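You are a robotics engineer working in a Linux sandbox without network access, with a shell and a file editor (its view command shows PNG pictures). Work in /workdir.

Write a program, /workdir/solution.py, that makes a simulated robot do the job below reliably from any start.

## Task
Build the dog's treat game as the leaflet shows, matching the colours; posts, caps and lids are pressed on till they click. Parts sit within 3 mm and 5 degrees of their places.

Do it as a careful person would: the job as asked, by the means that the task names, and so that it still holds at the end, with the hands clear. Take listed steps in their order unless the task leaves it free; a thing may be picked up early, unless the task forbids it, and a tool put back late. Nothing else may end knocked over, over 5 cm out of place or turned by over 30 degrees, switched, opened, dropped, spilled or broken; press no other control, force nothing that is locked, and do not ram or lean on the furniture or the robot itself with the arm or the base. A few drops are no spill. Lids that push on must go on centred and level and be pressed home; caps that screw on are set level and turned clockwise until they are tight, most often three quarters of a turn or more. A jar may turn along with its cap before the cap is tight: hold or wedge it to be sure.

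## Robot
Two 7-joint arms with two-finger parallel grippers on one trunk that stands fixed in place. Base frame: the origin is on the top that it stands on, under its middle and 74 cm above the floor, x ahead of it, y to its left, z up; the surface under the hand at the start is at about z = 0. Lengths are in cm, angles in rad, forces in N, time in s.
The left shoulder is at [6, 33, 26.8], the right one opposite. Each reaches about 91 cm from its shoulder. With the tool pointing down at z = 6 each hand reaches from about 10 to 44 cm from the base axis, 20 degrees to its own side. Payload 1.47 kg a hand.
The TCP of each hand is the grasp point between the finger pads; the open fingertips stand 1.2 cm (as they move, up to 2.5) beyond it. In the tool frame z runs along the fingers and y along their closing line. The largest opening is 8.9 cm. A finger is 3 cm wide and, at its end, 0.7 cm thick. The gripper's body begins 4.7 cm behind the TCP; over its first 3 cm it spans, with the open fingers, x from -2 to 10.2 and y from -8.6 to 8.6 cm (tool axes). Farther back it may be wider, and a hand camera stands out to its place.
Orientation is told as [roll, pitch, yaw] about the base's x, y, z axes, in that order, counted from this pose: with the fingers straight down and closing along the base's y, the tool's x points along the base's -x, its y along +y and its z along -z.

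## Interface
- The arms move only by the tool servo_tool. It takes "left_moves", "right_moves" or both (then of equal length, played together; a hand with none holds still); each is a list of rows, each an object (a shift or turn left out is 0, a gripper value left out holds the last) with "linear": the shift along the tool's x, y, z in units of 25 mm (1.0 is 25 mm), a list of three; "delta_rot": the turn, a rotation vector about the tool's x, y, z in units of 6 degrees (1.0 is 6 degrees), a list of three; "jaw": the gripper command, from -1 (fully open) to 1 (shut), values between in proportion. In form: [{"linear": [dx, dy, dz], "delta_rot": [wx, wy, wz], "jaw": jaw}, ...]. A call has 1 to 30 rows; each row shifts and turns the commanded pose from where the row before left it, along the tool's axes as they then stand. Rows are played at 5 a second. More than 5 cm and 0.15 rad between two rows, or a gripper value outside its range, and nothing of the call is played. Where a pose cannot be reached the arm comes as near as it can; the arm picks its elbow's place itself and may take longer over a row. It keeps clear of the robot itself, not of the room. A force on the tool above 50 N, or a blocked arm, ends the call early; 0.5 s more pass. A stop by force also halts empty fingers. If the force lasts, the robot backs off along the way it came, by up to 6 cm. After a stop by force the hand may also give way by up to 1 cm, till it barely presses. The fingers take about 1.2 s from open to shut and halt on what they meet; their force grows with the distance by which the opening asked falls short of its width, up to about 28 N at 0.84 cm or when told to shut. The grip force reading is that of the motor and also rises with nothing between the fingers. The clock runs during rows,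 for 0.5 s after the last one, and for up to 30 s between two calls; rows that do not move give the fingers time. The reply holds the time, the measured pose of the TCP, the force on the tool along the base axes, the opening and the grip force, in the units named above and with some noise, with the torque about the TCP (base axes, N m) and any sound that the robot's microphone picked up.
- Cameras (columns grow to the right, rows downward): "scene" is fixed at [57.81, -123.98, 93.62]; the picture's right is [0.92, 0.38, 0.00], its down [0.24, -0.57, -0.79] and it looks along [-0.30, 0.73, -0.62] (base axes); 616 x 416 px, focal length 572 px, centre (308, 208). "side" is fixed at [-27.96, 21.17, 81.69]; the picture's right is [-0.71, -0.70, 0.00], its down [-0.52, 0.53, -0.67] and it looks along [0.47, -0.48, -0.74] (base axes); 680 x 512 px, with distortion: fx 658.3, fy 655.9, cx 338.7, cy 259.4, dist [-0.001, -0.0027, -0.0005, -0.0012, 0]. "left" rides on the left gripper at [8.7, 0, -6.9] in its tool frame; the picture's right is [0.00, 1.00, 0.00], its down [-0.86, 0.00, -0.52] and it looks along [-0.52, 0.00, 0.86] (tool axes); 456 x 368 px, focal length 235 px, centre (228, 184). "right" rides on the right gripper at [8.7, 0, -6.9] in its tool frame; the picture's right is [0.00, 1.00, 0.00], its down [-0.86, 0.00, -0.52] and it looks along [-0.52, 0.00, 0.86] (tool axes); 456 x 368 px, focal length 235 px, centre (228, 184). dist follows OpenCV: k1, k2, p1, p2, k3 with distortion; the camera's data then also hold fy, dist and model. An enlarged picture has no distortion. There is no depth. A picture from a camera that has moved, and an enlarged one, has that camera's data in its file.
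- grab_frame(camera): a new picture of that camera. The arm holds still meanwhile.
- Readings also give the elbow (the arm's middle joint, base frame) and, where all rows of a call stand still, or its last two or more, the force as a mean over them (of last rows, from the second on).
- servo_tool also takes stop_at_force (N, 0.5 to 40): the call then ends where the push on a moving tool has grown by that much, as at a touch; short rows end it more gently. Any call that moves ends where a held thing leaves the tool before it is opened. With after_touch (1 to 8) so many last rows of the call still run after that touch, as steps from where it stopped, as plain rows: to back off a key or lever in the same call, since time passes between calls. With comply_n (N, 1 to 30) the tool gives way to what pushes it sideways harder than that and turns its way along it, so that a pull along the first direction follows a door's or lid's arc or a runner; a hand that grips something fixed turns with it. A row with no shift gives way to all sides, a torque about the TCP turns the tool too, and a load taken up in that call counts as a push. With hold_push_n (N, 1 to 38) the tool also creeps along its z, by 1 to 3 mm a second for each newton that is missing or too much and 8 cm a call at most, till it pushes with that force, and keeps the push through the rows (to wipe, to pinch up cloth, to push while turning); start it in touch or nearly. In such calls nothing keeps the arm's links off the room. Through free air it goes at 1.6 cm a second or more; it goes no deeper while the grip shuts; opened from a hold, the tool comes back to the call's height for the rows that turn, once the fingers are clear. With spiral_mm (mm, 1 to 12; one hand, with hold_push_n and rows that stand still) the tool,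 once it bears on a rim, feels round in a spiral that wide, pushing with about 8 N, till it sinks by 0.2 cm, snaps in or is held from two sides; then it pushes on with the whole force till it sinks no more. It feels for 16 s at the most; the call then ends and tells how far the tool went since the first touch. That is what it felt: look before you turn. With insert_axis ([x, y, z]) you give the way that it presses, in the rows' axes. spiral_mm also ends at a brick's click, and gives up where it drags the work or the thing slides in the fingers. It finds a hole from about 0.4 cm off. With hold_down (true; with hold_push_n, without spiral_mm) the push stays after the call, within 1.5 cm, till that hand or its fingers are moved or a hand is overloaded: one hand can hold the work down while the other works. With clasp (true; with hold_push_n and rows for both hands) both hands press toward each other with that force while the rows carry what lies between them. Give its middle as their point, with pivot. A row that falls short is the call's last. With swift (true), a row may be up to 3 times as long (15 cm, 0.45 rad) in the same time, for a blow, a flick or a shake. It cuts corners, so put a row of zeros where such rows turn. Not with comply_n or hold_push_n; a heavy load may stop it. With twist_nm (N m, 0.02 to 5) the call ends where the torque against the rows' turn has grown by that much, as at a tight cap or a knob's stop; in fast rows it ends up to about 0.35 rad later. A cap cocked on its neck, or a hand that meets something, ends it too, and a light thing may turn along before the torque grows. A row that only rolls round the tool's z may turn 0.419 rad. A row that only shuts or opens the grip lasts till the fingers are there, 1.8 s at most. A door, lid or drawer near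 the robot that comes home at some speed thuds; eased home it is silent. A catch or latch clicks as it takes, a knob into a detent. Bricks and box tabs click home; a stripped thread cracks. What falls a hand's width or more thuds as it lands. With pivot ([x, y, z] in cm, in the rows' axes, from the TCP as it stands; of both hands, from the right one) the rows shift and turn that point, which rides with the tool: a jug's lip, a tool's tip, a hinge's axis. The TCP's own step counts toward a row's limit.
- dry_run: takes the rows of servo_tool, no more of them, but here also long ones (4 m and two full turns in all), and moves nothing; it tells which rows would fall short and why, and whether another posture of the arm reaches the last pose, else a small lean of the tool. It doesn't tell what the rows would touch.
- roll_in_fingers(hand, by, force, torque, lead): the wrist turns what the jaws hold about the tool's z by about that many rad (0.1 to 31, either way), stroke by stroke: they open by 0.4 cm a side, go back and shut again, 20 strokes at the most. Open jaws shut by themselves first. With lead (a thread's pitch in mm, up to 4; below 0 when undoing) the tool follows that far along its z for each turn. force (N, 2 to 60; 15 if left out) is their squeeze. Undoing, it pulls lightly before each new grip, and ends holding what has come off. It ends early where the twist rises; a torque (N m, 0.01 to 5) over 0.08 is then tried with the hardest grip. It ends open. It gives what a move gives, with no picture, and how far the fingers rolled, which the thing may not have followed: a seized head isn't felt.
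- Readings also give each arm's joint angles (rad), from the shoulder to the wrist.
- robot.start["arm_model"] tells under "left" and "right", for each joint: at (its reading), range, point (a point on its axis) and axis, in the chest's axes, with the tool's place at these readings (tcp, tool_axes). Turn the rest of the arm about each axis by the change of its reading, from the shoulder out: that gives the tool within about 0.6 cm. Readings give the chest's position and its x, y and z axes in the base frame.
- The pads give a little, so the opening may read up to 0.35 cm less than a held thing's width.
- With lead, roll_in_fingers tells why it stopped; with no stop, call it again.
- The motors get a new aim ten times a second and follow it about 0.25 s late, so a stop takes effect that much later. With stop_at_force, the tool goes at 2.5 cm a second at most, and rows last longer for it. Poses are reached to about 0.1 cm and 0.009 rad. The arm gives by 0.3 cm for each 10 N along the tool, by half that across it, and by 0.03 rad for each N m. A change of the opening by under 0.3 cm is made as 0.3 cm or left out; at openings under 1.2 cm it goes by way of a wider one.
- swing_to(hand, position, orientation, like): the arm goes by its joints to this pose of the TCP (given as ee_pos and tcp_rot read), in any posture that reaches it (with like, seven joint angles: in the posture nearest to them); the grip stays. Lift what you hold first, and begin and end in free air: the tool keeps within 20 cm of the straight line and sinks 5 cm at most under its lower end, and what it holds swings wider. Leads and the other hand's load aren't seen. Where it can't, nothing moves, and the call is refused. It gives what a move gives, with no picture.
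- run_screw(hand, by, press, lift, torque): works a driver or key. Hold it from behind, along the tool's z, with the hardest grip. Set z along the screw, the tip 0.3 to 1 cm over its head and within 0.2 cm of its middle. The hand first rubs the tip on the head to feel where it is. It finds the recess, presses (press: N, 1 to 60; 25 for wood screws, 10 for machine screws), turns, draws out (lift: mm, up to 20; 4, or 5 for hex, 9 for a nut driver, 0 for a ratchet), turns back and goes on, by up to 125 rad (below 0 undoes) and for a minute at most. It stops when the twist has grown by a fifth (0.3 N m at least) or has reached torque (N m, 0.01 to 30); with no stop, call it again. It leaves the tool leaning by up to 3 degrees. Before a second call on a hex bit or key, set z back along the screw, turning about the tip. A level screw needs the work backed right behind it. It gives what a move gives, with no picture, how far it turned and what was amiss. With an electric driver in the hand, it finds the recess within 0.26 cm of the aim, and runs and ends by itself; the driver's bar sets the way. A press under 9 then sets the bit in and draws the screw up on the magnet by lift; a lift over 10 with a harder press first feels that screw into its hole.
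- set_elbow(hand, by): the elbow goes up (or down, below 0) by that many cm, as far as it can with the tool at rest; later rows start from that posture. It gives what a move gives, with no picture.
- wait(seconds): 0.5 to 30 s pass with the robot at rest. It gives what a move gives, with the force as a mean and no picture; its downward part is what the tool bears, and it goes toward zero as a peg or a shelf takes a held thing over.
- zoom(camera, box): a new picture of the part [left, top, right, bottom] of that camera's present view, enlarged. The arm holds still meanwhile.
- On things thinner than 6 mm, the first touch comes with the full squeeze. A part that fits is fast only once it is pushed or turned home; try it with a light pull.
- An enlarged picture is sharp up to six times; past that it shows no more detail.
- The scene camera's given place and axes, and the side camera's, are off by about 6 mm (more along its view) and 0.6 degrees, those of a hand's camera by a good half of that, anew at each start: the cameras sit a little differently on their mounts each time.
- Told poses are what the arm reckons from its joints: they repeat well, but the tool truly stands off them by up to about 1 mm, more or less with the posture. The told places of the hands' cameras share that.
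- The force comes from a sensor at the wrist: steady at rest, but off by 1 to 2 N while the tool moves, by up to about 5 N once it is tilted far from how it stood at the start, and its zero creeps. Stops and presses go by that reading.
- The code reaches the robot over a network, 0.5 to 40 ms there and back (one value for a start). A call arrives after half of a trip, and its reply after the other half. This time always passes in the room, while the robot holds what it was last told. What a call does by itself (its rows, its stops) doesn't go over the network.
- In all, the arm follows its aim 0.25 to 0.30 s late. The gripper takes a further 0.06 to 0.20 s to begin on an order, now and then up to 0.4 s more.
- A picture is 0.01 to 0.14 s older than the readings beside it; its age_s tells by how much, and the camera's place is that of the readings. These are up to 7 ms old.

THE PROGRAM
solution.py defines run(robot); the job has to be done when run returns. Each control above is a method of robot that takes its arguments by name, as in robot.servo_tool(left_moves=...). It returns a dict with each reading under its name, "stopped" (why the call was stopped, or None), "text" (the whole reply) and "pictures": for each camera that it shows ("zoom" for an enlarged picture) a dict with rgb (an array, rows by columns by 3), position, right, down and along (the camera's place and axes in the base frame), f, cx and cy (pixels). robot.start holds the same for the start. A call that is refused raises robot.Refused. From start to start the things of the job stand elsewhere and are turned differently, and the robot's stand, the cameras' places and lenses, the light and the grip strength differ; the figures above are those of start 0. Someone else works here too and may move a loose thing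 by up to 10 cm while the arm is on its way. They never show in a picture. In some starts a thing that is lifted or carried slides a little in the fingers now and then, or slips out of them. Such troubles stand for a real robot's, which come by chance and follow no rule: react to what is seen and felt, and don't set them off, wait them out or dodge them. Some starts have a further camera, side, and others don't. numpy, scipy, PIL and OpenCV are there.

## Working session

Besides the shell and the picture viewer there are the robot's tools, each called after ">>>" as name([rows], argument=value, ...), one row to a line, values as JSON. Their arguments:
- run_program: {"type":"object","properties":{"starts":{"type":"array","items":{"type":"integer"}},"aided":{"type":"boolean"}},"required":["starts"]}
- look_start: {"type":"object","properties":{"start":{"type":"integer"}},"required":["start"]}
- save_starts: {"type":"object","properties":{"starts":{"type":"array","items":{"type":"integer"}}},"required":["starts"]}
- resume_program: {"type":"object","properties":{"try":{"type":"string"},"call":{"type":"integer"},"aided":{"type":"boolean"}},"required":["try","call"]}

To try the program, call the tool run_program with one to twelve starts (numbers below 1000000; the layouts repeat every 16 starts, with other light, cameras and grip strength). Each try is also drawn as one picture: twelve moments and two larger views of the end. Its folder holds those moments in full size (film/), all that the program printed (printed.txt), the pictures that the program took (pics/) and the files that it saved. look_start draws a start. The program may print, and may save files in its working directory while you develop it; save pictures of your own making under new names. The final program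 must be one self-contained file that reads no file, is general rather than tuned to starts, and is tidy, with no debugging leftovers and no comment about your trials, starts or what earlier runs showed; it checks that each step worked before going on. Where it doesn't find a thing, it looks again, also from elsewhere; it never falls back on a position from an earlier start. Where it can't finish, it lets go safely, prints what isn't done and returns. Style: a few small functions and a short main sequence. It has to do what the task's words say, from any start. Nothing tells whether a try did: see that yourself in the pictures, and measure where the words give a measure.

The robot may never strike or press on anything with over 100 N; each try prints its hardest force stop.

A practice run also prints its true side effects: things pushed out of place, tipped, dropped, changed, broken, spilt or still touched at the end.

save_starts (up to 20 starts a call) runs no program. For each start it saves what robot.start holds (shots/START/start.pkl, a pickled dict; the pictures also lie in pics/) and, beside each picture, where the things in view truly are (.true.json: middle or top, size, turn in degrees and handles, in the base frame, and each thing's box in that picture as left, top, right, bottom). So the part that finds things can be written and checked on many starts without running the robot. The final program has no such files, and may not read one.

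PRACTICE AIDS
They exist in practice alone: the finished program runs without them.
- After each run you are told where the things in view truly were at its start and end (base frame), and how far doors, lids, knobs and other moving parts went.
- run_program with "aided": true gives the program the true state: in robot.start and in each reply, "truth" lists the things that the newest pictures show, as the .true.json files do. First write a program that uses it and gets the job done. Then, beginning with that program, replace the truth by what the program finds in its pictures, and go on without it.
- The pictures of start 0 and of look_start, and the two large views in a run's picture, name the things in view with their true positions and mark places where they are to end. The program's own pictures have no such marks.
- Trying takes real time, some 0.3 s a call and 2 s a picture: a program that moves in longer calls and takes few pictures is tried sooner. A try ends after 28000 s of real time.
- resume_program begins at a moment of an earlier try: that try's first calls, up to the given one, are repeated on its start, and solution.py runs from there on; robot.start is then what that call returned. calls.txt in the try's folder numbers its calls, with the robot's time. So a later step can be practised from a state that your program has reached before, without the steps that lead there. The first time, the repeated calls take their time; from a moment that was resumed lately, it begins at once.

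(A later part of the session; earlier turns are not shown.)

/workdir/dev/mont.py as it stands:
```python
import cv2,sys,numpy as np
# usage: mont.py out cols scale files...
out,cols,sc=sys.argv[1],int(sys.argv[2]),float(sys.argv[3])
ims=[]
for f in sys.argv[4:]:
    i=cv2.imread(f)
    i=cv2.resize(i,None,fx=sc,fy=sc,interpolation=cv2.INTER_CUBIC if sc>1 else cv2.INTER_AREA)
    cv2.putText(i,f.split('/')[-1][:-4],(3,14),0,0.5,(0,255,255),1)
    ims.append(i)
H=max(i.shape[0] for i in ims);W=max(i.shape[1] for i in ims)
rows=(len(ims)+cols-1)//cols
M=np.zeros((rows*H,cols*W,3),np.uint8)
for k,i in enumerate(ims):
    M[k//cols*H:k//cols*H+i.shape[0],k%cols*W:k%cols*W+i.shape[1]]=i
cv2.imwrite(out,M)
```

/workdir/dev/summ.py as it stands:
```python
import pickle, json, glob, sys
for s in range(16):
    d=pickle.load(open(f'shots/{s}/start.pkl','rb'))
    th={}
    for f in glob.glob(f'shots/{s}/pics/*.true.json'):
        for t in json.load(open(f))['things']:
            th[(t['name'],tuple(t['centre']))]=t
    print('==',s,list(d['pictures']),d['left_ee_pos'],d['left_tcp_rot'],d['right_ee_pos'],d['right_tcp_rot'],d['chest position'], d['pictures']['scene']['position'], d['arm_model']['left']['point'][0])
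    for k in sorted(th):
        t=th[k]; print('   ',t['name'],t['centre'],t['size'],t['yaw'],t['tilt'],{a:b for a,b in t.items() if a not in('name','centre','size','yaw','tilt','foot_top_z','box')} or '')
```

View /workdir/start0/pics/000_scene.png

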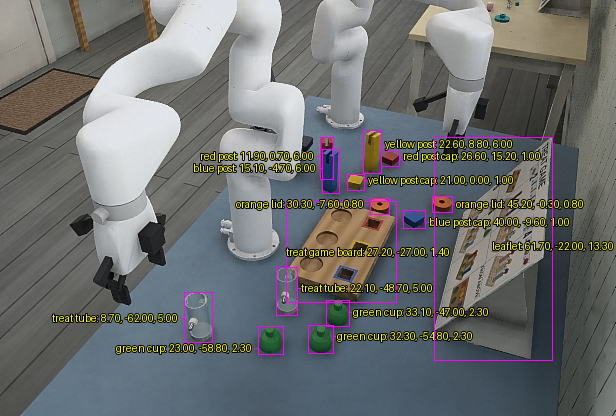

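View /workdir/start0/pics/000_side.png

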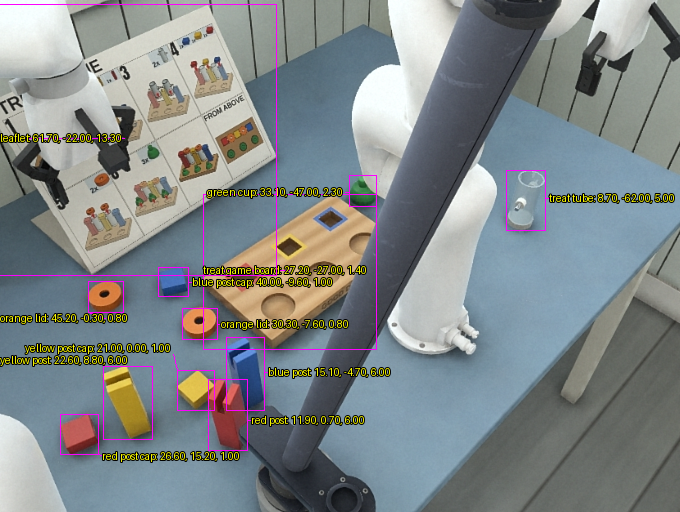

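```bash
cd /workdir; cat runs/006_start0/printed.txt | cut -c1-330 | head -120; ls runs/004_start0/pics | grep png | tr '\n' ' '; echo; ls runs/006_start0/pics | grep png | tr '\n' ' '
```

```text
arc left [40 38 35] 1.57 err [-0.01 -0.02 -0.01] [0.08, -0.466, -0.173, 2.128, -0.075, 1.47, -1.641] [-2.4, 34.59, 55.31] None
arc right [22.6  8.8 29. ] -1.92 err [ 0.09 -0.02  0.28] [-0.007, -0.236, 1.094, 1.958, 0.211, 1.297, -0.206] [1.51, -28.3, 55.9] None
grip yellow post t=22.2 p=[22.6, 8.76, 11.55] F=[0.1, -0.2, 0.0] M=[0.03, -0.01, 0.0] gap=2.99 g=27.9 stop=None []
lift t=23.8 p=[22.6, 8.73, 29.04] F=[-0.2, -0.2, -0.4] M=[0.05, -0.05, 0.01] gap=2.99 g=28.3 stop=None []
arc right [ 31.2 -27.1  29. ] -1.58 err [-0.17 -0.01 -0.08] [-0.023, -0.801, 0.182, 2.51, 0.127, 1.421, -1.468] [-11.41, -31.7, 50.88] None
over t=30.1 p=[31.25, -27.02, 15.22] F=[-0.1, 0.0, -0.7] M=[0.02, -0.02, 0.01] gap=2.99 g=28.3 stop=None []
lower t=32.5 p=[31.29, -27.08, 14.01] F=[0.0, 0.0, -0.9] M=[0.01, -0.01, 0.01] gap=2.99 g=27.6 stop=stopped in row 9 (right hand): the force on the tool changed by as much as was asked; the commanded pose now lies on the row's line, as far along as the tool got ["stopped in row 9 (right hand): the force on the tool changed by as
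lower t=35.0 p=[31.36, -27.0, 12.53] F=[-4.0, -0.9, 11.8] M=[-0.06, 0.32, -0.06] gap=2.99 g=27.6 stop=None []
lower t=37.6 p=[31.34, -26.96, 11.14] F=[-11.6, -1.6, 26.4] M=[-0.04, 0.33, 0.0] gap=2.99 g=28.0 stop=None ['heard: snap']
lower t=40.2 p=[31.37, -26.94, 9.08] F=[-10.8, -1.7, 26.3] M=[-0.02, 0.37, 0.03] gap=2.99 g=27.7 stop=None []
open t=42.0 p=[31.33, -26.96, 9.07] F=[0.1, 0.0, 0.0] M=[0.0, 0.02, 0.01] gap=5.0 g=0.1 stop=None []
   TRUTH [('treat game board', [27.3, -27.0, 1.4], -91.0, 0, [0.0, 2.7]), ('yellow post', [31.3, -27.0, 6.9], -91.0, 0, [0.9, 12.9])]
arc right [15.1 -4.7 29. ] -1.76 err [-0.01 -0.04  0.14] [0.213, -0.92, 0.702, 2.377, 0.539, 1.555, -0.705] [-15.1, -34.1, 47.82] None
grip blue post t=53.4 p=[15.15, -4.62, 11.51] F=[0.0, -0.1, 0.5] M=[0.0, 0.0, 0.0] gap=2.99 g=27.8 stop=None []
lift t=55.1 p=[15.12, -4.72, 29.0] F=[0.1, -0.1, -0.7] M=[0.04, 0.0, 0.0] gap=2.99 g=27.7 stop=None []
arc right [ 31.1 -36.8  29. ] -1.58 err [-0.02 -0.03  0.05] [-0.105, -0.799, -0.035, 2.515, -0.023, 1.422, -1.686] [-11.28, -31.38, 50.99] None
over t=61.2 p=[31.11, -36.8, 15.2] F=[0.2, 0.0, -0.8] M=[0.02, 0.03, 0.02] gap=2.99 g=27.4 stop=None []
lower t=63.4 p=[31.22, -36.83, 14.24] F=[-0.3, 0.2, 0.1] M=[0.03, 0.02, 0.0] gap=2.99 g=27.3 stop=stopped in row 8 (right hand): the force on the tool changed by as much as was asked; the commanded pose now lies on the row's line, as far along as the tool got ["stopped in row 8 (right hand): the force on the tool changed by as m
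push 30 {'spiral_mm': 4} t=80.5 p=[31.1, -36.69, 14.0] F=[-1.9, -1.7, 8.7] M=[-0.23, 0.11, -0.03] gap=2.99 g=28.3 stop=None ['the right tool went since the first touch: [-0.14, 0.13, -0.23]']
open t=82.1 p=[31.1, -36.7, 14.0] F=[0.1, -0.2, 0.0] M=[0.04, 0.01, 0.02] gap=5.0 g=0.1 stop=None []
   TRUTH [('treat game board', [27.3, -27.0, 1.4], -91.0, 0, [0.0, 2.7]), ('blue post', [31.3, -33.6, 6.7], -89.0, 41, [1.2, 12.2])]
arc right [11.9  0.7 29. ] -1.08 err [0.13 0.04 0.18] [0.412, -0.691, 0.74, 2.279, 0.45, 1.422, -1.096] [-9.8, -36.0, 51.79] None
grip red post t=94.9 p=[11.99, 0.76, 11.5] F=[-0.1, -0.1, 0.1] M=[0.07, 0.02, 0.01] gap=2.99 g=27.9 stop=None []
lift t=96.5 p=[11.87, 0.61, 28.97] F=[0.3, -0.1, -0.7] M=[0.02, 0.05, 0.01] gap=2.99 g=27.7 stop=None []
arc right [ 31.4 -17.7  29. ] -1.58 err [ 0.01  0.02 -0.03] [0.079, -0.684, 0.347, 2.417, 0.223, 1.381, -1.248] [-8.81, -32.4, 52.59] None
over t=101.8 p=[31.37, -17.68, 15.16] F=[0.0, -0.1, -0.6] M=[0.03, -0.01, 0.01] gap=2.99 g=28.5 stop=None []
lower t=103.9 p=[31.31, -17.67, 14.21] F=[-0.3, -0.2, 0.6] M=[-0.02, 0.02, 0.01] gap=2.99 g=28.4 stop=stopped in row 8 (right hand): the force on the tool changed by as much as was asked; the commanded pose now lies on the row's line, as far along as the tool got ["stopped in row 8 (right hand): the force on the tool changed by 
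push 30 {'spiral_mm': 4} t=121.1 p=[31.75, -17.57, 14.05] F=[-5.1, 2.8, 7.4] M=[0.39, 0.5, 0.09] gap=2.99 g=28.3 stop=None ['the right tool went since the first touch: [0.4, 0.06, -0.15]']
open t=123.1 p=[31.73, -17.56, 14.04] F=[0.0, 0.2, -0.1] M=[0.0, -0.02, 0.01] gap=5.0 g=0.0 stop=None []
   TRUTH [('treat game board', [27.3, -27.0, 1.4], -91.0, 0, [0.0, 2.7]), ('red post', [31.5, -9.1, 3.7], 89.0, 98, [1.3, 6.1])]
arc right [ 22.1 -48.7  29. ] 1.85 err [-0.12  0.12 -0.05] [-0.967, -0.923, 0.124, 2.567, 0.101, 1.496, 0.396] [-4.9, -16.0, 48.59] None
grip treat tube t=138.3 p=[22.1, -48.69, 9.96] F=[0.0, -0.3, 0.3] M=[0.06, 0.0, 0.01] gap=4.39 g=26.5 stop=None []
lift t=139.8 p=[22.02, -48.59, 29.04] F=[0.2, -0.2, -0.8] M=[0.06, 0.01, 0.01] gap=4.39 g=27.1 stop=None []
arc right [ 31.3 -22.3  29. ] 1.56 err [-0.08  0.03 -0.03] [-0.763, -1.093, 0.707, 2.417, 0.618, 1.676, 1.265] [-9.1, -13.8, 43.8] None
over t=145.2 p=[31.31, -22.29, 17.7] F=[0.3, -0.1, -0.5] M=[0.04, 0.03, 0.01] gap=4.39 g=26.8 stop=None []
lower t=149.8 p=[31.35, -22.29, 14.04] F=[-0.1, -0.1, 0.2] M=[0.02, 0.0, 0.01] gap=4.39 g=26.6 stop=stopped in row 20 (right hand): the force on the tool changed by as much as was asked; the commanded pose now lies on the row's line, as far along as the tool got ["stopped in row 20 (right hand): the force on the tool changed by 
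open t=150.9 p=[31.35, -22.29, 14.04] F=[0.1, -0.2, 0.0] M=[0.05, 0.0, 0.01] gap=6.52 g=0.1 stop=None []
   TRUTH [('treat game board', [27.3, -27.0, 1.4], -91.0, 0, [0.0, 2.7]), ('treat tube', [26.8, -16.5, 4.9], -157.0, 90, [1.1, 8.7]), ('treat tube', [8.7, -62.0, 5.0], -79.0, 0, [0.0, 10.0])]
arc right [  8.7 -62.   29. ] 1.76 err [-0.12  0.14  0.07] [-1.272, -0.663, -0.157, 2.431, -0.098, 1.372, 0.003] [1.12, -19.9, 53.12] None
grip treat tube t=164.6 p=[8.64, -62.05, 10.06] F=[0.2, -0.3, 0.0] M=[0.08, 0.04, 0.01] gap=4.39 g=26.6 stop=None []
lift t=166.1 p=[8.72, -61.94, 28.98] F=[-0.1, 0.0, -0.2] M=[0.01, -0.01, 0.01] gap=4.39 g=27.4 stop=None []
arc right [ 31.2 -31.9  29. ] 1.56 err [-0.08 -0.03  0.06] [-0.897, -1.044, 0.574, 2.484, 0.497, 1.614, 1.021] [-6.21, -13.19, 45.3] None
over t=172.3 p=[31.26, -31.92, 17.39] F=[1.2, -9.4, 20.7] M=[-0.2, -0.04, 0.06] gap=4.25 g=24.2 stop=None []
lower t=173.3 p=[31.24, -31.97, 17.38] F=[-0.5, -1.9, 1.4] M=[-0.02, 0.06, 0.02] gap=4.25 g=23.6 stop=stopped in row 2 (right hand): the force on the tool changed by as much as was asked; the commanded pose now lies on the row's line, as far along as the tool got ["stopped in row 2 (right hand): the force on the tool changed by 
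open t=174.4 p=[31.23, -31.97, 17.38] F=[-0.1, -0.3, -0.2] M=[0.07, -0.02, 0.0] gap=6.48 g=0.0 stop=None []
   TRUTH [('treat game board', [27.3, -27.0, 1.4], -91.0, 0, [0.0, 2.7]), ('treat tube', [26.8, -16.5, 4.9], -157.0, 90, [1.1, 8.7]), ('treat tube', [33.2, -45.8, 5.0], 99.0, 179, [0.0, 10.1])]
arc right [21.  0. 29.] -1.54 err [0.04 0.   0.  ] [0.117, -0.625, 0.799, 2.229, 0.44, 1.393, -0.871] [-8.5, -30.91, 52.7] None
grip yellow post cap t=189.3 p=[21.0, 0.03, 2.64] F=[0.0, 0.0, 0.2] M=[0.03, 0.01, 0.01] gap=3.82 g=28.3 stop=None []
lift t=191.5 p=[21.05, -0.13, 29.05] F=[0.0, -0.2, -0.3] M=[0.05, -0.01, 0.0] gap=3.82 g=27.8 stop=None []
arc right [ 31.2 -27.1  29. ] -1.58 err [ 0.08  0.09 -0.01] [-0.01, -0.78, 0.171, 2.498, 0.12, 1.422, -1.463] [-10.9, -31.9, 51.31] None
over t=197.0 p=[31.26, -27.04, 16.31] F=[-0.1, -0.5, -0.4] M=[0.09, -0.02, 0.01] gap=3.82 g=27.8 stop=None []
lower t=199.0 p=[31.28, -27.07, 15.56] F=[-0.4, -0.4, 0.3] M=[0.06, -0.03, 0.01] gap=3.82 g=27.6 stop=stopped in row 7 (right hand): the force on the tool changed by as much as was asked; the commanded pose now lies on the row's line, as far along as the tool got ["stopped in row 7 (right hand): the force on the tool changed by 
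lower t=200.6 p=[31.27, -27.1, 15.55] F=[0.3, -0.1, 0.6] M=[0.07, -0.01, 0.01] gap=3.82 g=27.6 stop=stopped in row 5 (right hand): the force on the tool changed by as much as was asked; the commanded pose now lies on the row's line, as far along as the tool got ["stopped in row 5 (right hand): the force on the tool changed by as
lower t=202.5 p=[31.36, -27.08, 15.58] F=[-0.5, -0.5, 0.9] M=[0.09, -0.03, 0.01] gap=3.82 g=27.9 stop=stopped in row 7 (right hand): the force on the tool changed by as much as was asked; the commanded pose now lies on the row's line, as far along as the tool got ["stopped in row 7 (right hand): the force on the tool changed by 
lower t=204.9 p=[31.29, -27.14, 15.53] F=[-0.4, -0.3, 0.7] M=[0.07, 0.0, 0.02] gap=3.82 g=28.0 stop=stopped in row 9 (right hand): the force on the tool changed by as much as was asked; the commanded pose now lies on the row's line, as far along as the tool got ["stopped in row 9 (right hand): the force on the tool changed by as
open t=206.1 p=[31.29, -27.14, 15.52] F=[-0.1, -0.2, -0.1] M=[0.04, -0.02, 0.01] gap=6.01 g=0.0 stop=None []
   TRUTH [('treat game board', [27.3, -27.0, 1.4], -91.0, 0, [0.0, 2.7]), ('yellow post cap', [31.3, -28.4, 12.7], -91.0, 48, [10.6, 14.8])]
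arc right [40.  -9.6 29. ] -2.04 err [-0.06  0.07 -0.03] [-0.044, -0.271, 0.578, 2.096, 0.154, 1.278, -0.625] [2.5, -29.99, 56.21] None
grip blue post cap t=216.9 p=[40.09, -9.63, 2.65] F=[-0.2, -0.5, -0.3] M=[0.09, -0.03, 0.01] gap=0.0 g=22.5 stop=None []
lift t=218.9 p=[40.04, -9.53, 28.91] F=[-0.3, -0.4, -0.2] M=[0.06, -0.06, 0.01] gap=0.0 g=23.6 stop=None []
arc right [ 31.1 -36.8  29. ] -1.58 err [0.02 0.04 0.05] [-0.152, -0.791, -0.002, 2.508, 0.002, 1.426, -1.709] [-10.89, -30.4, 51.19] None
over t=224.4 p=[31.07, -36.81, 16.36] F=[-0.1, -0.5, 0.0] M=[0.08, -0.02, 0.0] gap=0.0 g=22.7 stop=None []
lower t=228.2 p=[31.11, -36.81, 13.16] F=[-0.3, -0.2, -0.2] M=[0.04, -0.05, 0.01] gap=0.0 g=22.8 stop=None []
push 30 {'spiral_mm': 4} t=236.6 p=[31.38, -38.0, 8.13] F=[0.4, -0.3, 0.1] M=[0.07, 0.03, 0.01] gap=0.0 g=22.0 stop=stopped in row 10 (right hand): it sank and bears again, or is held from two sides; the commanded pose is now the measured one ['the right tool went since the first touch: [0.09, -1.06, -1.17]', 'stopped in row 10 
open t=238.4 p=[31.45, -38.03, 8.11] F=[-0.1, -0.3, -0.2] M=[0.07, -0.02, 0.01] gap=6.01 g=0.1 stop=None []
   TRUTH [('treat game board', [27.3, -26.9, 1.4], -91.0, 0, [0.0, 2.7]), ('blue post cap', [43.7, -15.0, 1.0], -118.0, 0, [0.0, 2.0])]
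arc right [26.6 15.2 29. ] -1.88 err [ 0.09 -0.03 -0.06] [0.394, 0.23, 0.871, 1.67, -0.187, 1.328, 0.044] [13.71, -25.5, 54.59] None
grip red post cap t=253.4 p=[26.65, 15.18, 2.61] F=[-0.2, -0.2, -0.1] M=[0.07, -0.04, 0.0] gap=3.82 g=27.4 stop=None []
lift t=255.4 p=[26.46, 15.07, 29.03] F=[0.1, -0.2, -0.2] M=[0.04, 0.0, 0.0] gap=3.82 g=27.0 stop=None []
arc right [ 31.4 -17.7  29. ] -1.58 err [-0.06  0.03 -0.06] [0.154, -0.667, 0.297, 2.419, 0.182, 1.375, -1.204] [-8.2, -33.69, 52.91] None
over t=260.9 p=[31.31, -17.68, 16.38] F=[-0.3, -0.4, 0.0] M=[0.08, -0.06, 0.0] gap=3.82 g=27.4 stop=None []
lower t=264.7 p=[31.36, -17.74, 13.09] F=[-0.1, -0.2, -0.1] M=[0.06, -0.02, 0.0] gap=3.82 g=27.0 stop=None []
push 30 {'spiral_mm': 4} t=281.6 p=[30.89, -17.75, 5.23] F=[0.7, 0.2, 2.5] M=[-0.01, -0.07, 0.02] gap=3.82 g=26.7 stop=None ['the right tool went since the first touch: [-0.61, -0.07, -3.95]']
open t=282.8 p=[30.88, -17.78, 5.14] F=[-0.2, -0.1, -0.2] M=[0.05, -0.05, 0.02] gap=6.01 g=0.0 stop=None []
   TRUTH [('treat game board', [27.3, -26.9, 1.4], -91.0, 0, [0.0, 2.7]), ('red post cap', [30.9, -17.7, 3.7], -88.0, 0, [2.7, 4.7])]
arc right [30.3 -7.6 29. ] -1.58 err [-0.05  0.07  0.07] [0.216, -0.494, 0.48, 2.269, 0.232, 1.328, -0.976] [-4.1, -32.69, 54.82] None
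grip orange lid t=294.6 p=[30.34, -7.59, 2.54] F=[0.1, 0.1, 0.1] M=[-0.01, -0.04, 0.0] gap=5.0 g=27.3 stop=None []
lift t=296.6 p=[30.16, -7.72, 28.96] F=[-0.4, 0.1, -0.5] M=[0.03, -0.06, 0.0] gap=5.0 g=27.6 stop=None []
arc right [ 31.3 -22.3  29. ] -1.58 err [0.12 0.04 0.  ] [0.115, -0.733, 0.206, 2.47, 0.143, 1.393, -1.316] [-9.78, -33.8, 52.0] None
over t=300.9 p=[31.31, -22.35, 17.53] F=[0.0, -0.2, -1.0] M=[0.05, -0.02, 0.02] gap=5.0 g=27.4 stop=None []
lower t=304.7 p=[31.3, -22.33, 14.38] F=[0.0, 0.0, -0.4] M=[0.01, -0.01, 0.02] gap=5.0 g=27.3 stop=None []
lower t=307.3 p=[31.38, -22.29, 12.48] F=[1.3, 1.0, 2.5] M=[-0.16, -0.04, 0.1] gap=5.0 g=27.6 stop=None []
lower t=309.9 p=[31.68, -22.03, 11.1] F=[2.0, 6.5, 12.4] M=[-0.96, -0.13, 0.23] gap=5.0 g=27.1 stop=None []
lower t=312.4 p=[32.07, -21.59, 10.15] F=[-2.3, 10.2, 33.8] M=[-1.62, -0.33, -0.02] gap=4.97 g=27.0 stop=None []
open t=313.6 p=[31.28, -22.19, 8.32] F=[0.0, -0.1, -0.3] M=[0.04, 0.0, 0.0] gap=6.98 g=0.1 stop=None []
   TRUTH [('treat game board', [27.2, -28.6, 1.4], -93.0, 0, [0.0, 2.7]), ('orange lid', [31.7, -25.2, 5.1], 105.0, 51, [2.3, 7.9]), ('orange lid', [45.2, -0.3, 0.8], 118.0, 0, [0.0, 1.5])]
arc right [45.2 -0.3 29. ] -1.58 err [ 0.14 -0.06  0.14] [0.192, 0.126, 0.536, 1.728, -0.068, 1.304, -0.808] [13.5, -28.79, 55.3] None
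grip orange lid t=327.2 p=[45.26, -0.28, 2.49] F=[-0.1, -0.1, 0.0] M=[0.03, -0.02, 0.0] gap=5.0 g=27.2 stop=None []
lift t=329.2 p=[45.04, -0.35, 29.01] F=[-0.2, -0.1, -0.4] M=[0.01, -0.04, 0.01] gap=5.0 g=27.2 stop=None []
arc right [ 31.2 -31.9  29. ] -1.58 err [-0.07  0.03 -0.21] [-0.059, -0.812, 0.068, 2.527, 0.058, 1.422, -1.576] [-11.6, -31.61, 50.8] None
over t=334.7 p=[31.2, -31.93, 17.58] F=[0.1, -0.3, -0.1] M=[0.07, 0.01, 0.0] gap=4.93 g=27.0 stop=None []
lower t=336.2 p=[31.29, -31.89, 17.22] F=[-0.4, -0.3, 0.6] M=[0.09, -0.01, 0.01] gap=4.93 g=26.8 stop=stopped in row 5 (right hand): the force on the tool changed by as much as was asked; the commanded pose now lies on the row's line, as far along as the tool got ["stopped in row 5 (right hand): the force on the tool changed by 
push 30 {'spiral_mm': 4} t=354.4 p=[30.87, -33.64, 12.71] F=[-0.6, -1.5, 1.0] M=[0.06, -0.02, -0.02] gap=4.93 g=26.5 stop=stopped in row 10 (right hand): it sank and bears again, or is held from two sides; the commanded pose is now the measured one ['the right tool went since the first touch: [-0.4, -1.73, -4.47]', 'stopped in r
open t=355.8 p=[30.88, -33.64, 12.71] F=[-0.1, 0.0, -0.3] M=[0.03, -0.01, 0.0] gap=6.95 g=0.1 stop=None []
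   TRUTH [('treat game board', [27.2, -28.6, 1.4], -93.0, 0, [0.0, 2.7]), ('orange lid', [31.7, -25.2, 5.1], 105.0, 51, [2.3, 7.9]), ('orange lid', [30.9, -34.0, 11.4], 129.0, 42, [8.5, 14.3])]
arc right [ 33.1 -47.   29. ] 3.14 err [ 0.   -0.02 -0.11] [-0.555, -0.599, 0.059, 2.402, 0.037, 1.34, -0.517] [-4.19, -26.3, 54.01] None
grip green cup t=373.8 p=[34.09, -47.71, 8.29] F=[-0.2, -1.6, 8.3] M=[0.22, -0.01, -0.02] gap=3.38 g=14.6 stop=None ['stops so far: 3, the hardest at 55 N']
lift t=375.6 p=[32.92, -46.84, 28.58] F=[-0.3, -0.1, -0.8] M=[0.02, -0.06, -0.01] gap=3.38 g=14.9 stop=None ['stops so far: 3, the hardest at 55 N']
arc right [ 23.2 -17.4  29. ] 1.56 err [ 0.08 -0.05 -0.01] [-0.555, -1.33, 0.639, 2.484, 0.653, 1.862, 1.421] [-15.69, -15.9, 37.91] None
over t=383.0 p=[24.44, -16.25, 15.23] F=[0.2, -1.5, 5.0] M=[-0.12, -0.01, 0.01] gap=3.38 g=14.6 stop=stopped in row 2 (right hand): the force on the tool passed its limit at 51 N (the readings are from after the stop); the commanded pose is now the measured one ['stops so far: 5, the hardest at 65 N', 'stopped in row 2 (right ha
lower t=384.1 p=[24.42, -16.23, 15.24] F=[-0.1, -0.3, 1.3] M=[0.02, 0.02, -0.01] gap=3.38 g=14.8 stop=stopped in row 3 (right hand): the force on the tool changed by as much as was asked; the commanded pose now lies on the row's line, as far along as the tool got ['stops so far: 5, the hardest at 65 N', "stopped in row 3 (right 
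open t=385.4 p=[24.35, -16.2, 15.42] F=[0.1, -0.8, 4.6] M=[0.04, -0.08, -0.01] gap=4.46 g=2.4 stop=None ['stops so far: 5, the hardest at 65 N']
   TRUTH [('treat game board', [27.2, -28.6, 1.4], -93.0, 0, [0.0, 2.7]), ('green cup', [35.3, -52.4, 2.3], 73.0, 0, [0.0, 4.6]), ('green cup', [31.9, -56.0, 2.3], 65.0, 0, [0.0, 4.6]), ('green cup', [23.0, -58.8, 2.3], 129.0, 0, [0.0, 4.6])]
arc right [ 32.3 -54.8  29. ] 3.14 err [-0.11  0.   -0.13] [-0.141, -0.527, -0.445, 2.304, -0.222, 1.33, -0.476] [-4.81, -33.69, 54.49] None
grip green cup t=398.8 p=[32.33, -54.8, 5.81] F=[0.0, -0.1, 0.1] M=[0.01, -0.04, 0.01] gap=1.87 g=27.9 stop=None ['stops so far: 5, the hardest at 65 N']
lift t=400.5 p=[32.25, -54.71, 28.99] F=[0.2, -0.2, -0.4] M=[0.03, 0.03, -0.01] gap=1.87 g=28.0 stop=None ['stops so far: 5, the hardest at 65 N']
arc right [ 23. -27.  29.] 1.56 err [ 0.09  0.03 -0.07] [-0.307, -1.19, 0.342, 2.616, 0.312, 1.684, 1.445] [-17.61, -23.7, 42.32] None
over t=408.2 p=[23.06, -27.04, 9.53] F=[-0.1, -0.1, -0.7] M=[0.02, -0.02, 0.0] gap=1.87 g=28.0 stop=None ['stops so far: 5, the hardest at 65 N']
lower t=410.3 p=[23.07, -27.05, 8.48] F=[0.0, -0.3, 0.1] M=[0.05, -0.03, -0.01] gap=1.87 g=28.2 stop=stopped in row 8 (right hand): the force on the tool changed by as much as was asked; the commanded pose now lies on the row's line, as far along as the tool got ['stops so far: 5, the hardest at 65 N', "stopped in row 8 (right h
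open t=411.6 p=[22.99, -27.04, 8.43] F=[-2.6, -0.3, -0.6] M=[0.07, -0.1, -0.03] gap=3.92 g=0.0 stop=None ['stops so far: 5, the hardest at 65 N']
   TRUTH [('treat game board', [27.2, -28.6, 1.4], -93.0, 0, [0.0, 2.7]), ('green cup', [35.7, -51.9, 2.3], 68.0, 0, [0.0, 4.6]), ('green cup', [23.1, -26.4, 5.0], -29.0, 0, [2.7, 7.3]), ('green cup', [23.0, -58.8, 2.3], 129.0, 0, [0.0, 4.6])]
arc right [ 23.  -58.8  29. ] 3.14 err [ 0.04 -0.01 -0.04] [1.1, -1.775, -0.614, 2.217, -1.051, 2.431, 0.311] [-4.68, -60.69, 25.1] None
grip green cup t=424.2 p=[22.95, -58.79, 5.81] F=[-0.1, 0.0, -0.2] M=[0.02, -0.01, -0.01] gap=1.87 g=27.4 stop=None ['stops so far: 5, the hardest at 65 N']
lift t=426.8 p=[23.15, -58.9, 28.88] F=[-0.2, -0.1, -0.4] M=[0.04, -0.04, -0.01] gap=1.87 g=28.0 stop=None ['stops so far: 5, the hardest at 65 N']
arc right [ 22.9 -36.6  29. ] 1.56 err [ 0.06 -0.    0.1 ] [0.312, -1.173, -0.267, 2.623, -0.248, 1.681, 1.765] [-17.4, -42.0, 42.79] None
over t=434.3 p=[22.96, -36.59, 9.54] F=[0.1, -0.1, -0.4] M=[0.03, 0.02, 0.0] gap=1.87 g=28.1 stop=None ['stops so far: 5, the hardest at 65 N']
lower t=436.4 p=[22.99, -36.67, 8.46] F=[0.2, -0.1, 0.1] M=[0.05, 0.0, 0.0] gap=1.87 g=27.9 stop=stopped in row 8 (right hand): the force on the tool changed by as much as was asked; the commanded pose now lies on the row's line, as far along as the tool got ['stops so far: 5, the hardest at 65 N', "stopped in row 8 (right hand)
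open t=437.6 p=[22.99, -36.67, 8.46] F=[-0.1, -0.1, -0.2] M=[0.03, -0.02, 0.0] gap=3.96 g=0.1 stop=None ['stops so far: 5, the hardest at 65 N']
   TRUTH [('treat game board', [27.2, -28.6, 1.4], -93.0, 0, [0.0, 2.7]), ('green cup', [35.7, -51.9, 2.3], 68.0, 0, [0.0, 4.6]), ('green cup', [23.1, -26.4, 5.0], -29.0, 0, [2.7, 7.3]), ('green cup', [23.0, -36.7, 5.0], 38.0, 0, [2.7, 7.3])]
000_left.png 000_right.png 000_scene.png 000_side.png 007_right.png 008_zoom.png 010_right.png 011_zoom.png 014_right.png 015_zoom.png 017_right.png 018_zoom.png 020_right.png 021_zoom.png 024_right.png 025_zoom.png 030_right.png 031_zoom.png 033_right.png 034_zoom.png 037_right.png 038_zoom.png 040_right.png 041_zoom.png 046_right.png 047_zoom.png 050_right.png 051_zoom.png 054_right.png 055_zoom.png 057_right.png 058_zoom.png 065_right.png 066_zoom.png 069_right.png 070_zoom.png 073_right.png 074_zoom.png 076_right.png 077_zoom.png 082_right.png 083_zoom.png 086_right.png 087_zoom.png 090_right.png 091_zoom.png 093_right.png 094_zoom.png 099_right.png 100_zoom.png 102_right.png 103_zoom.png 106_right.png 107_zoom.png 109_right.png 110_zoom.png 
000_left.png 000_right.png 000_scene.png 000_side.png 019_right.png 029_right.png 031_scene.png 044_right.png 050_right.png 052_scene.png 066_right.png 072_right.png 074_scene.png 087_right.png 092_right.png 094_scene.png 107_right.png 111_right.png 113_scene.png 126_right.png 134_right.png 136_scene.png 148_right.png 154_right.png 156_scene.png 168_right.png 174_right.png 176_scene.png 187_right.png 195_right.png 197_scene.png 209_right.png 215_right.png 217_scene.png 229_right.png 233_right.png 235_scene.png 246_right.png 251_right.png 253_scene.png 264_right.png 269_right.png 271_scene.png 
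```

```bash
cd /workdir; python3 dev/summ.py | cut -c1-200 | head -60; cat runs/006_start0/calls.txt | head -40 | cut -c1-200
```

```text
== 0 ['scene', 'right', 'left', 'side'] [46.01, -4.87, 22.4] [0.0, 0.002, 0.001] [6.89, -73.05, 26.02] [0.0, 0.0, 0.0] [-0.0, 0.0, 26.82] [  57.81 -123.98   93.62] [6.0, 33.0, 0.0]
    blue post [15.1, -4.7, 6.0] [3.0, 3.0, 12.0] -101.0 0 
    blue post cap [40.0, -9.6, 1.0] [3.8, 3.8, 2.0] -117.0 0 
    green cup [23.0, -58.8, 2.3] [5.0, 5.0, 4.6] 129.0 0 
    green cup [32.3, -54.8, 2.3] [5.0, 5.0, 4.6] 71.0 0 
    green cup [33.1, -47.0, 2.3] [5.0, 5.0, 4.6] 82.0 0 
    leaflet [61.7, -22.0, 13.3] [42.0, 19.3, 26.5] -88.0 0 
    orange lid [30.3, -7.6, 0.8] [5.0, 5.0, 1.5] 99.0 0 
    orange lid [45.2, -0.3, 0.8] [5.0, 5.0, 1.5] 118.0 0 
    red post [11.9, 0.7, 6.0] [3.0, 3.0, 12.0] -62.0 0 
    red post cap [26.6, 15.2, 1.0] [3.8, 3.8, 2.0] -108.0 0 
    treat game board [27.2, -27.0, 1.4] [29.0, 17.0, 2.7] -91.0 0 
    treat tube [8.7, -62.0, 5.0] [9.0, 4.4, 10.0] -79.0 0 
    treat tube [22.1, -48.7, 5.0] [9.0, 4.4, 10.0] -74.0 0 
    yellow post [22.6, 8.8, 6.0] [3.0, 3.0, 12.0] -110.0 0 
    yellow post cap [21.0, 0.0, 1.0] [3.8, 3.8, 2.0] -88.0 0 
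== 1 ['scene', 'right', 'left', 'side'] [46.19, -1.08, 35.36] [0.0, 0.002, 0.0] [18.78, -70.98, 33.13] [0.0, 0.0, 0.0] [0.03, 0.0, 26.8] [ 63.   -88.82  77.2 ] [6.0, 33.0, 0.0]
    blue post [22.5, 2.6, 6.0] [3.0, 3.0, 12.0] -61.0 0 
    blue post cap [28.0, -3.0, 1.0] [3.8, 3.8, 2.0] -90.0 0 
    green cup [28.2, -47.1, 2.3] [5.0, 5.0, 4.6] 91.0 0 
    green cup [41.0, -48.0, 2.3] [5.0, 5.0, 4.6] 95.0 0 
    green cup [41.3, -65.7, 2.3] [5.0, 5.0, 4.6] 118.0 0 
    orange lid [32.9, 12.1, 0.8] [5.0, 5.0, 1.5] 86.0 0 
    orange lid [43.2, -1.9, 0.8] [5.0, 5.0, 1.5] 94.0 0 
    red post [9.2, 11.3, 6.0] [3.0, 3.0, 12.0] -66.0 0 
    red post cap [25.6, 14.7, 1.0] [3.8, 3.8, 2.0] -115.0 0 
    treat game board [30.5, -23.7, 1.4] [29.0, 17.0, 2.7] -73.0 0 
    treat tube [15.3, -50.3, 5.0] [9.0, 4.4, 10.0] -53.0 0 
    treat tube [15.8, -61.8, 5.0] [9.0, 4.4, 10.0] -63.0 0 
    yellow post [22.2, 8.5, 6.0] [3.0, 3.0, 12.0] -125.0 0 
    yellow post cap [29.5, 4.0, 1.0] [3.8, 3.8, 2.0] -86.0 0 
== 2 ['scene', 'right', 'left', 'side'] [48.48, -9.15, 24.51] [0.0, 0.0, 0.002] [6.89, -72.98, 30.85] [0.0, 0.0, 0.002] [0.02, 0.01, 26.79] [  73.95 -105.89  105.48] [6.0, 33.0, 0.0]
    blue post [9.9, -11.3, 6.0] [3.0, 3.0, 12.0] -129.0 0 
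    blue post cap [18.9, -0.9, 1.0] [3.8, 3.8, 2.0] -62.0 0 
    green cup [22.9, -48.0, 2.3] [5.0, 5.0, 4.6] 89.0 0 
    green cup [34.4, -65.0, 2.3] [5.0, 5.0, 4.6] 92.0 0 
    green cup [40.2, -56.3, 2.3] [5.0, 5.0, 4.6] 123.0 0 
    leaflet [56.6, -22.7, 13.3] [42.0, 19.3, 26.5] -97.0 0 
    orange lid [30.9, -1.8, 0.8] [5.0, 5.0, 1.5] 94.0 0 
    orange lid [35.7, 13.8, 0.8] [5.0, 5.0, 1.5] 70.0 0 
    red post [8.6, 5.0, 6.0] [3.0, 3.0, 12.0] -65.0 0 
    red post cap [26.1, 14.6, 1.0] [3.8, 3.8, 2.0] -114.0 0 
    treat game board [27.7, -22.5, 1.4] [29.0, 17.0, 2.7] -83.0 0 
    treat tube [14.2, -46.1, 5.0] [9.0, 4.4, 10.0] -98.0 0 
    treat tube [17.2, -61.5, 5.0] [9.0, 4.4, 10.0] -114.0 0 
    yellow post [12.9, -5.1, 6.0] [3.0, 3.0, 12.0] -69.0 0 
    yellow post cap [25.6, 7.9, 1.0] [3.8, 3.8, 2.0] -66.0 0 
== 3 ['scene', 'right', 'left', 'side'] [41.86, 19.77, 26.34] [0.0, 0.0, 0.002] [37.43, -11.48, 31.22] [0.002, 0.0, 0.0] [0.01, -0.01, 26.8] [99.78 60.23 73.36] [6.0, 33.0, 0.0]
    blue post [61.4, 17.6, 6.0] [3.0, 3.0, 12.0] 154.0 0 
    blue post cap [65.3, 5.8, 1.0] [3.8, 3.8, 2.0] 179.0 0 
    green cup [5.1, 9.0, 2.3] [5.0, 5.0, 4.6] -20.0 0 
    green cup [20.9, -0.6, 2.3] [5.0, 5.0, 4.6] 19.0 0 
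    green cup [22.8, -10.5, 2.3] [5.0, 5.0, 4.6] 19.0 0 
    leaflet [55.3, -25.9, 13.3] [42.0, 19.3, 26.5] -167.0 0 
    orange lid [69.0, -0.8, 0.8] [5.0, 5.0, 1.5] -6.0 0 
    orange lid [79.7, -6.1, 0.8] [5.0, 5.0, 1.5] -12.0 0 
    red post [69.6, 23.4, 6.0] [3.0, 3.0, 12.0] -176.0 0 
    red post cap [71.7, 12.4, 1.0] [3.8, 3.8, 2.0] -146.0 0 
    treat game board [45.2, -0.8, 1.4] [29.0, 17.0, 2.7] -178.0 0 
    treat tube [12.1, 20.8, 5.0] [9.0, 4.4, 10.0] 178.0 0 
1 1.2 s servo_tool
2 5.2 s servo_tool
3 6.0 s servo_tool
4 7.4 s servo_tool
5 13.9 s servo_tool
6 16.9 s servo_tool
7 18.3 s servo_tool
8 20.1 s servo_tool
9 20.8 s servo_tool
10 22.2 s servo_tool
11 23.8 s servo_tool
12 27.4 s servo_tool
13 29.3 s servo_tool
14 30.1 s servo_tool
15 30.1 s grab_frame
16 32.5 s servo_tool
17 35.0 s servo_tool
18 37.6 s servo_tool
19 40.2 s servo_tool
20 42.0 s servo_tool
21 43.3 s servo_tool
22 43.4 s grab_frame
23 44.7 s servo_tool
24 44.8 s grab_frame
25 45.5 s servo_tool
26 48.3 s servo_tool
27 49.7 s servo_tool
28 51.3 s servo_tool
29 52.0 s servo_tool
30 53.4 s servo_tool
31 55.1 s servo_tool
32 58.5 s servo_tool
33 60.5 s servo_tool
34 61.2 s servo_tool
35 61.3 s grab_frame
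36 63.4 s servo_tool
37 80.5 s servo_tool
38 82.1 s servo_tool
39 83.5 s servo_tool
40 83.5 s grab_frame
```

```bash
cd /workdir; python3 dev/mont.py dev/a.png 3 1.2 runs/006_start0/pics/{019,029,087,126,148,187,209,246,251}_right.png; python3 dev/mont.py dev/b.png 4 0.9 runs/004_start0/pics/{007,020,030,046,054,065,073,082,090,099,106,109}_right.png
```

```text
(no output)
```

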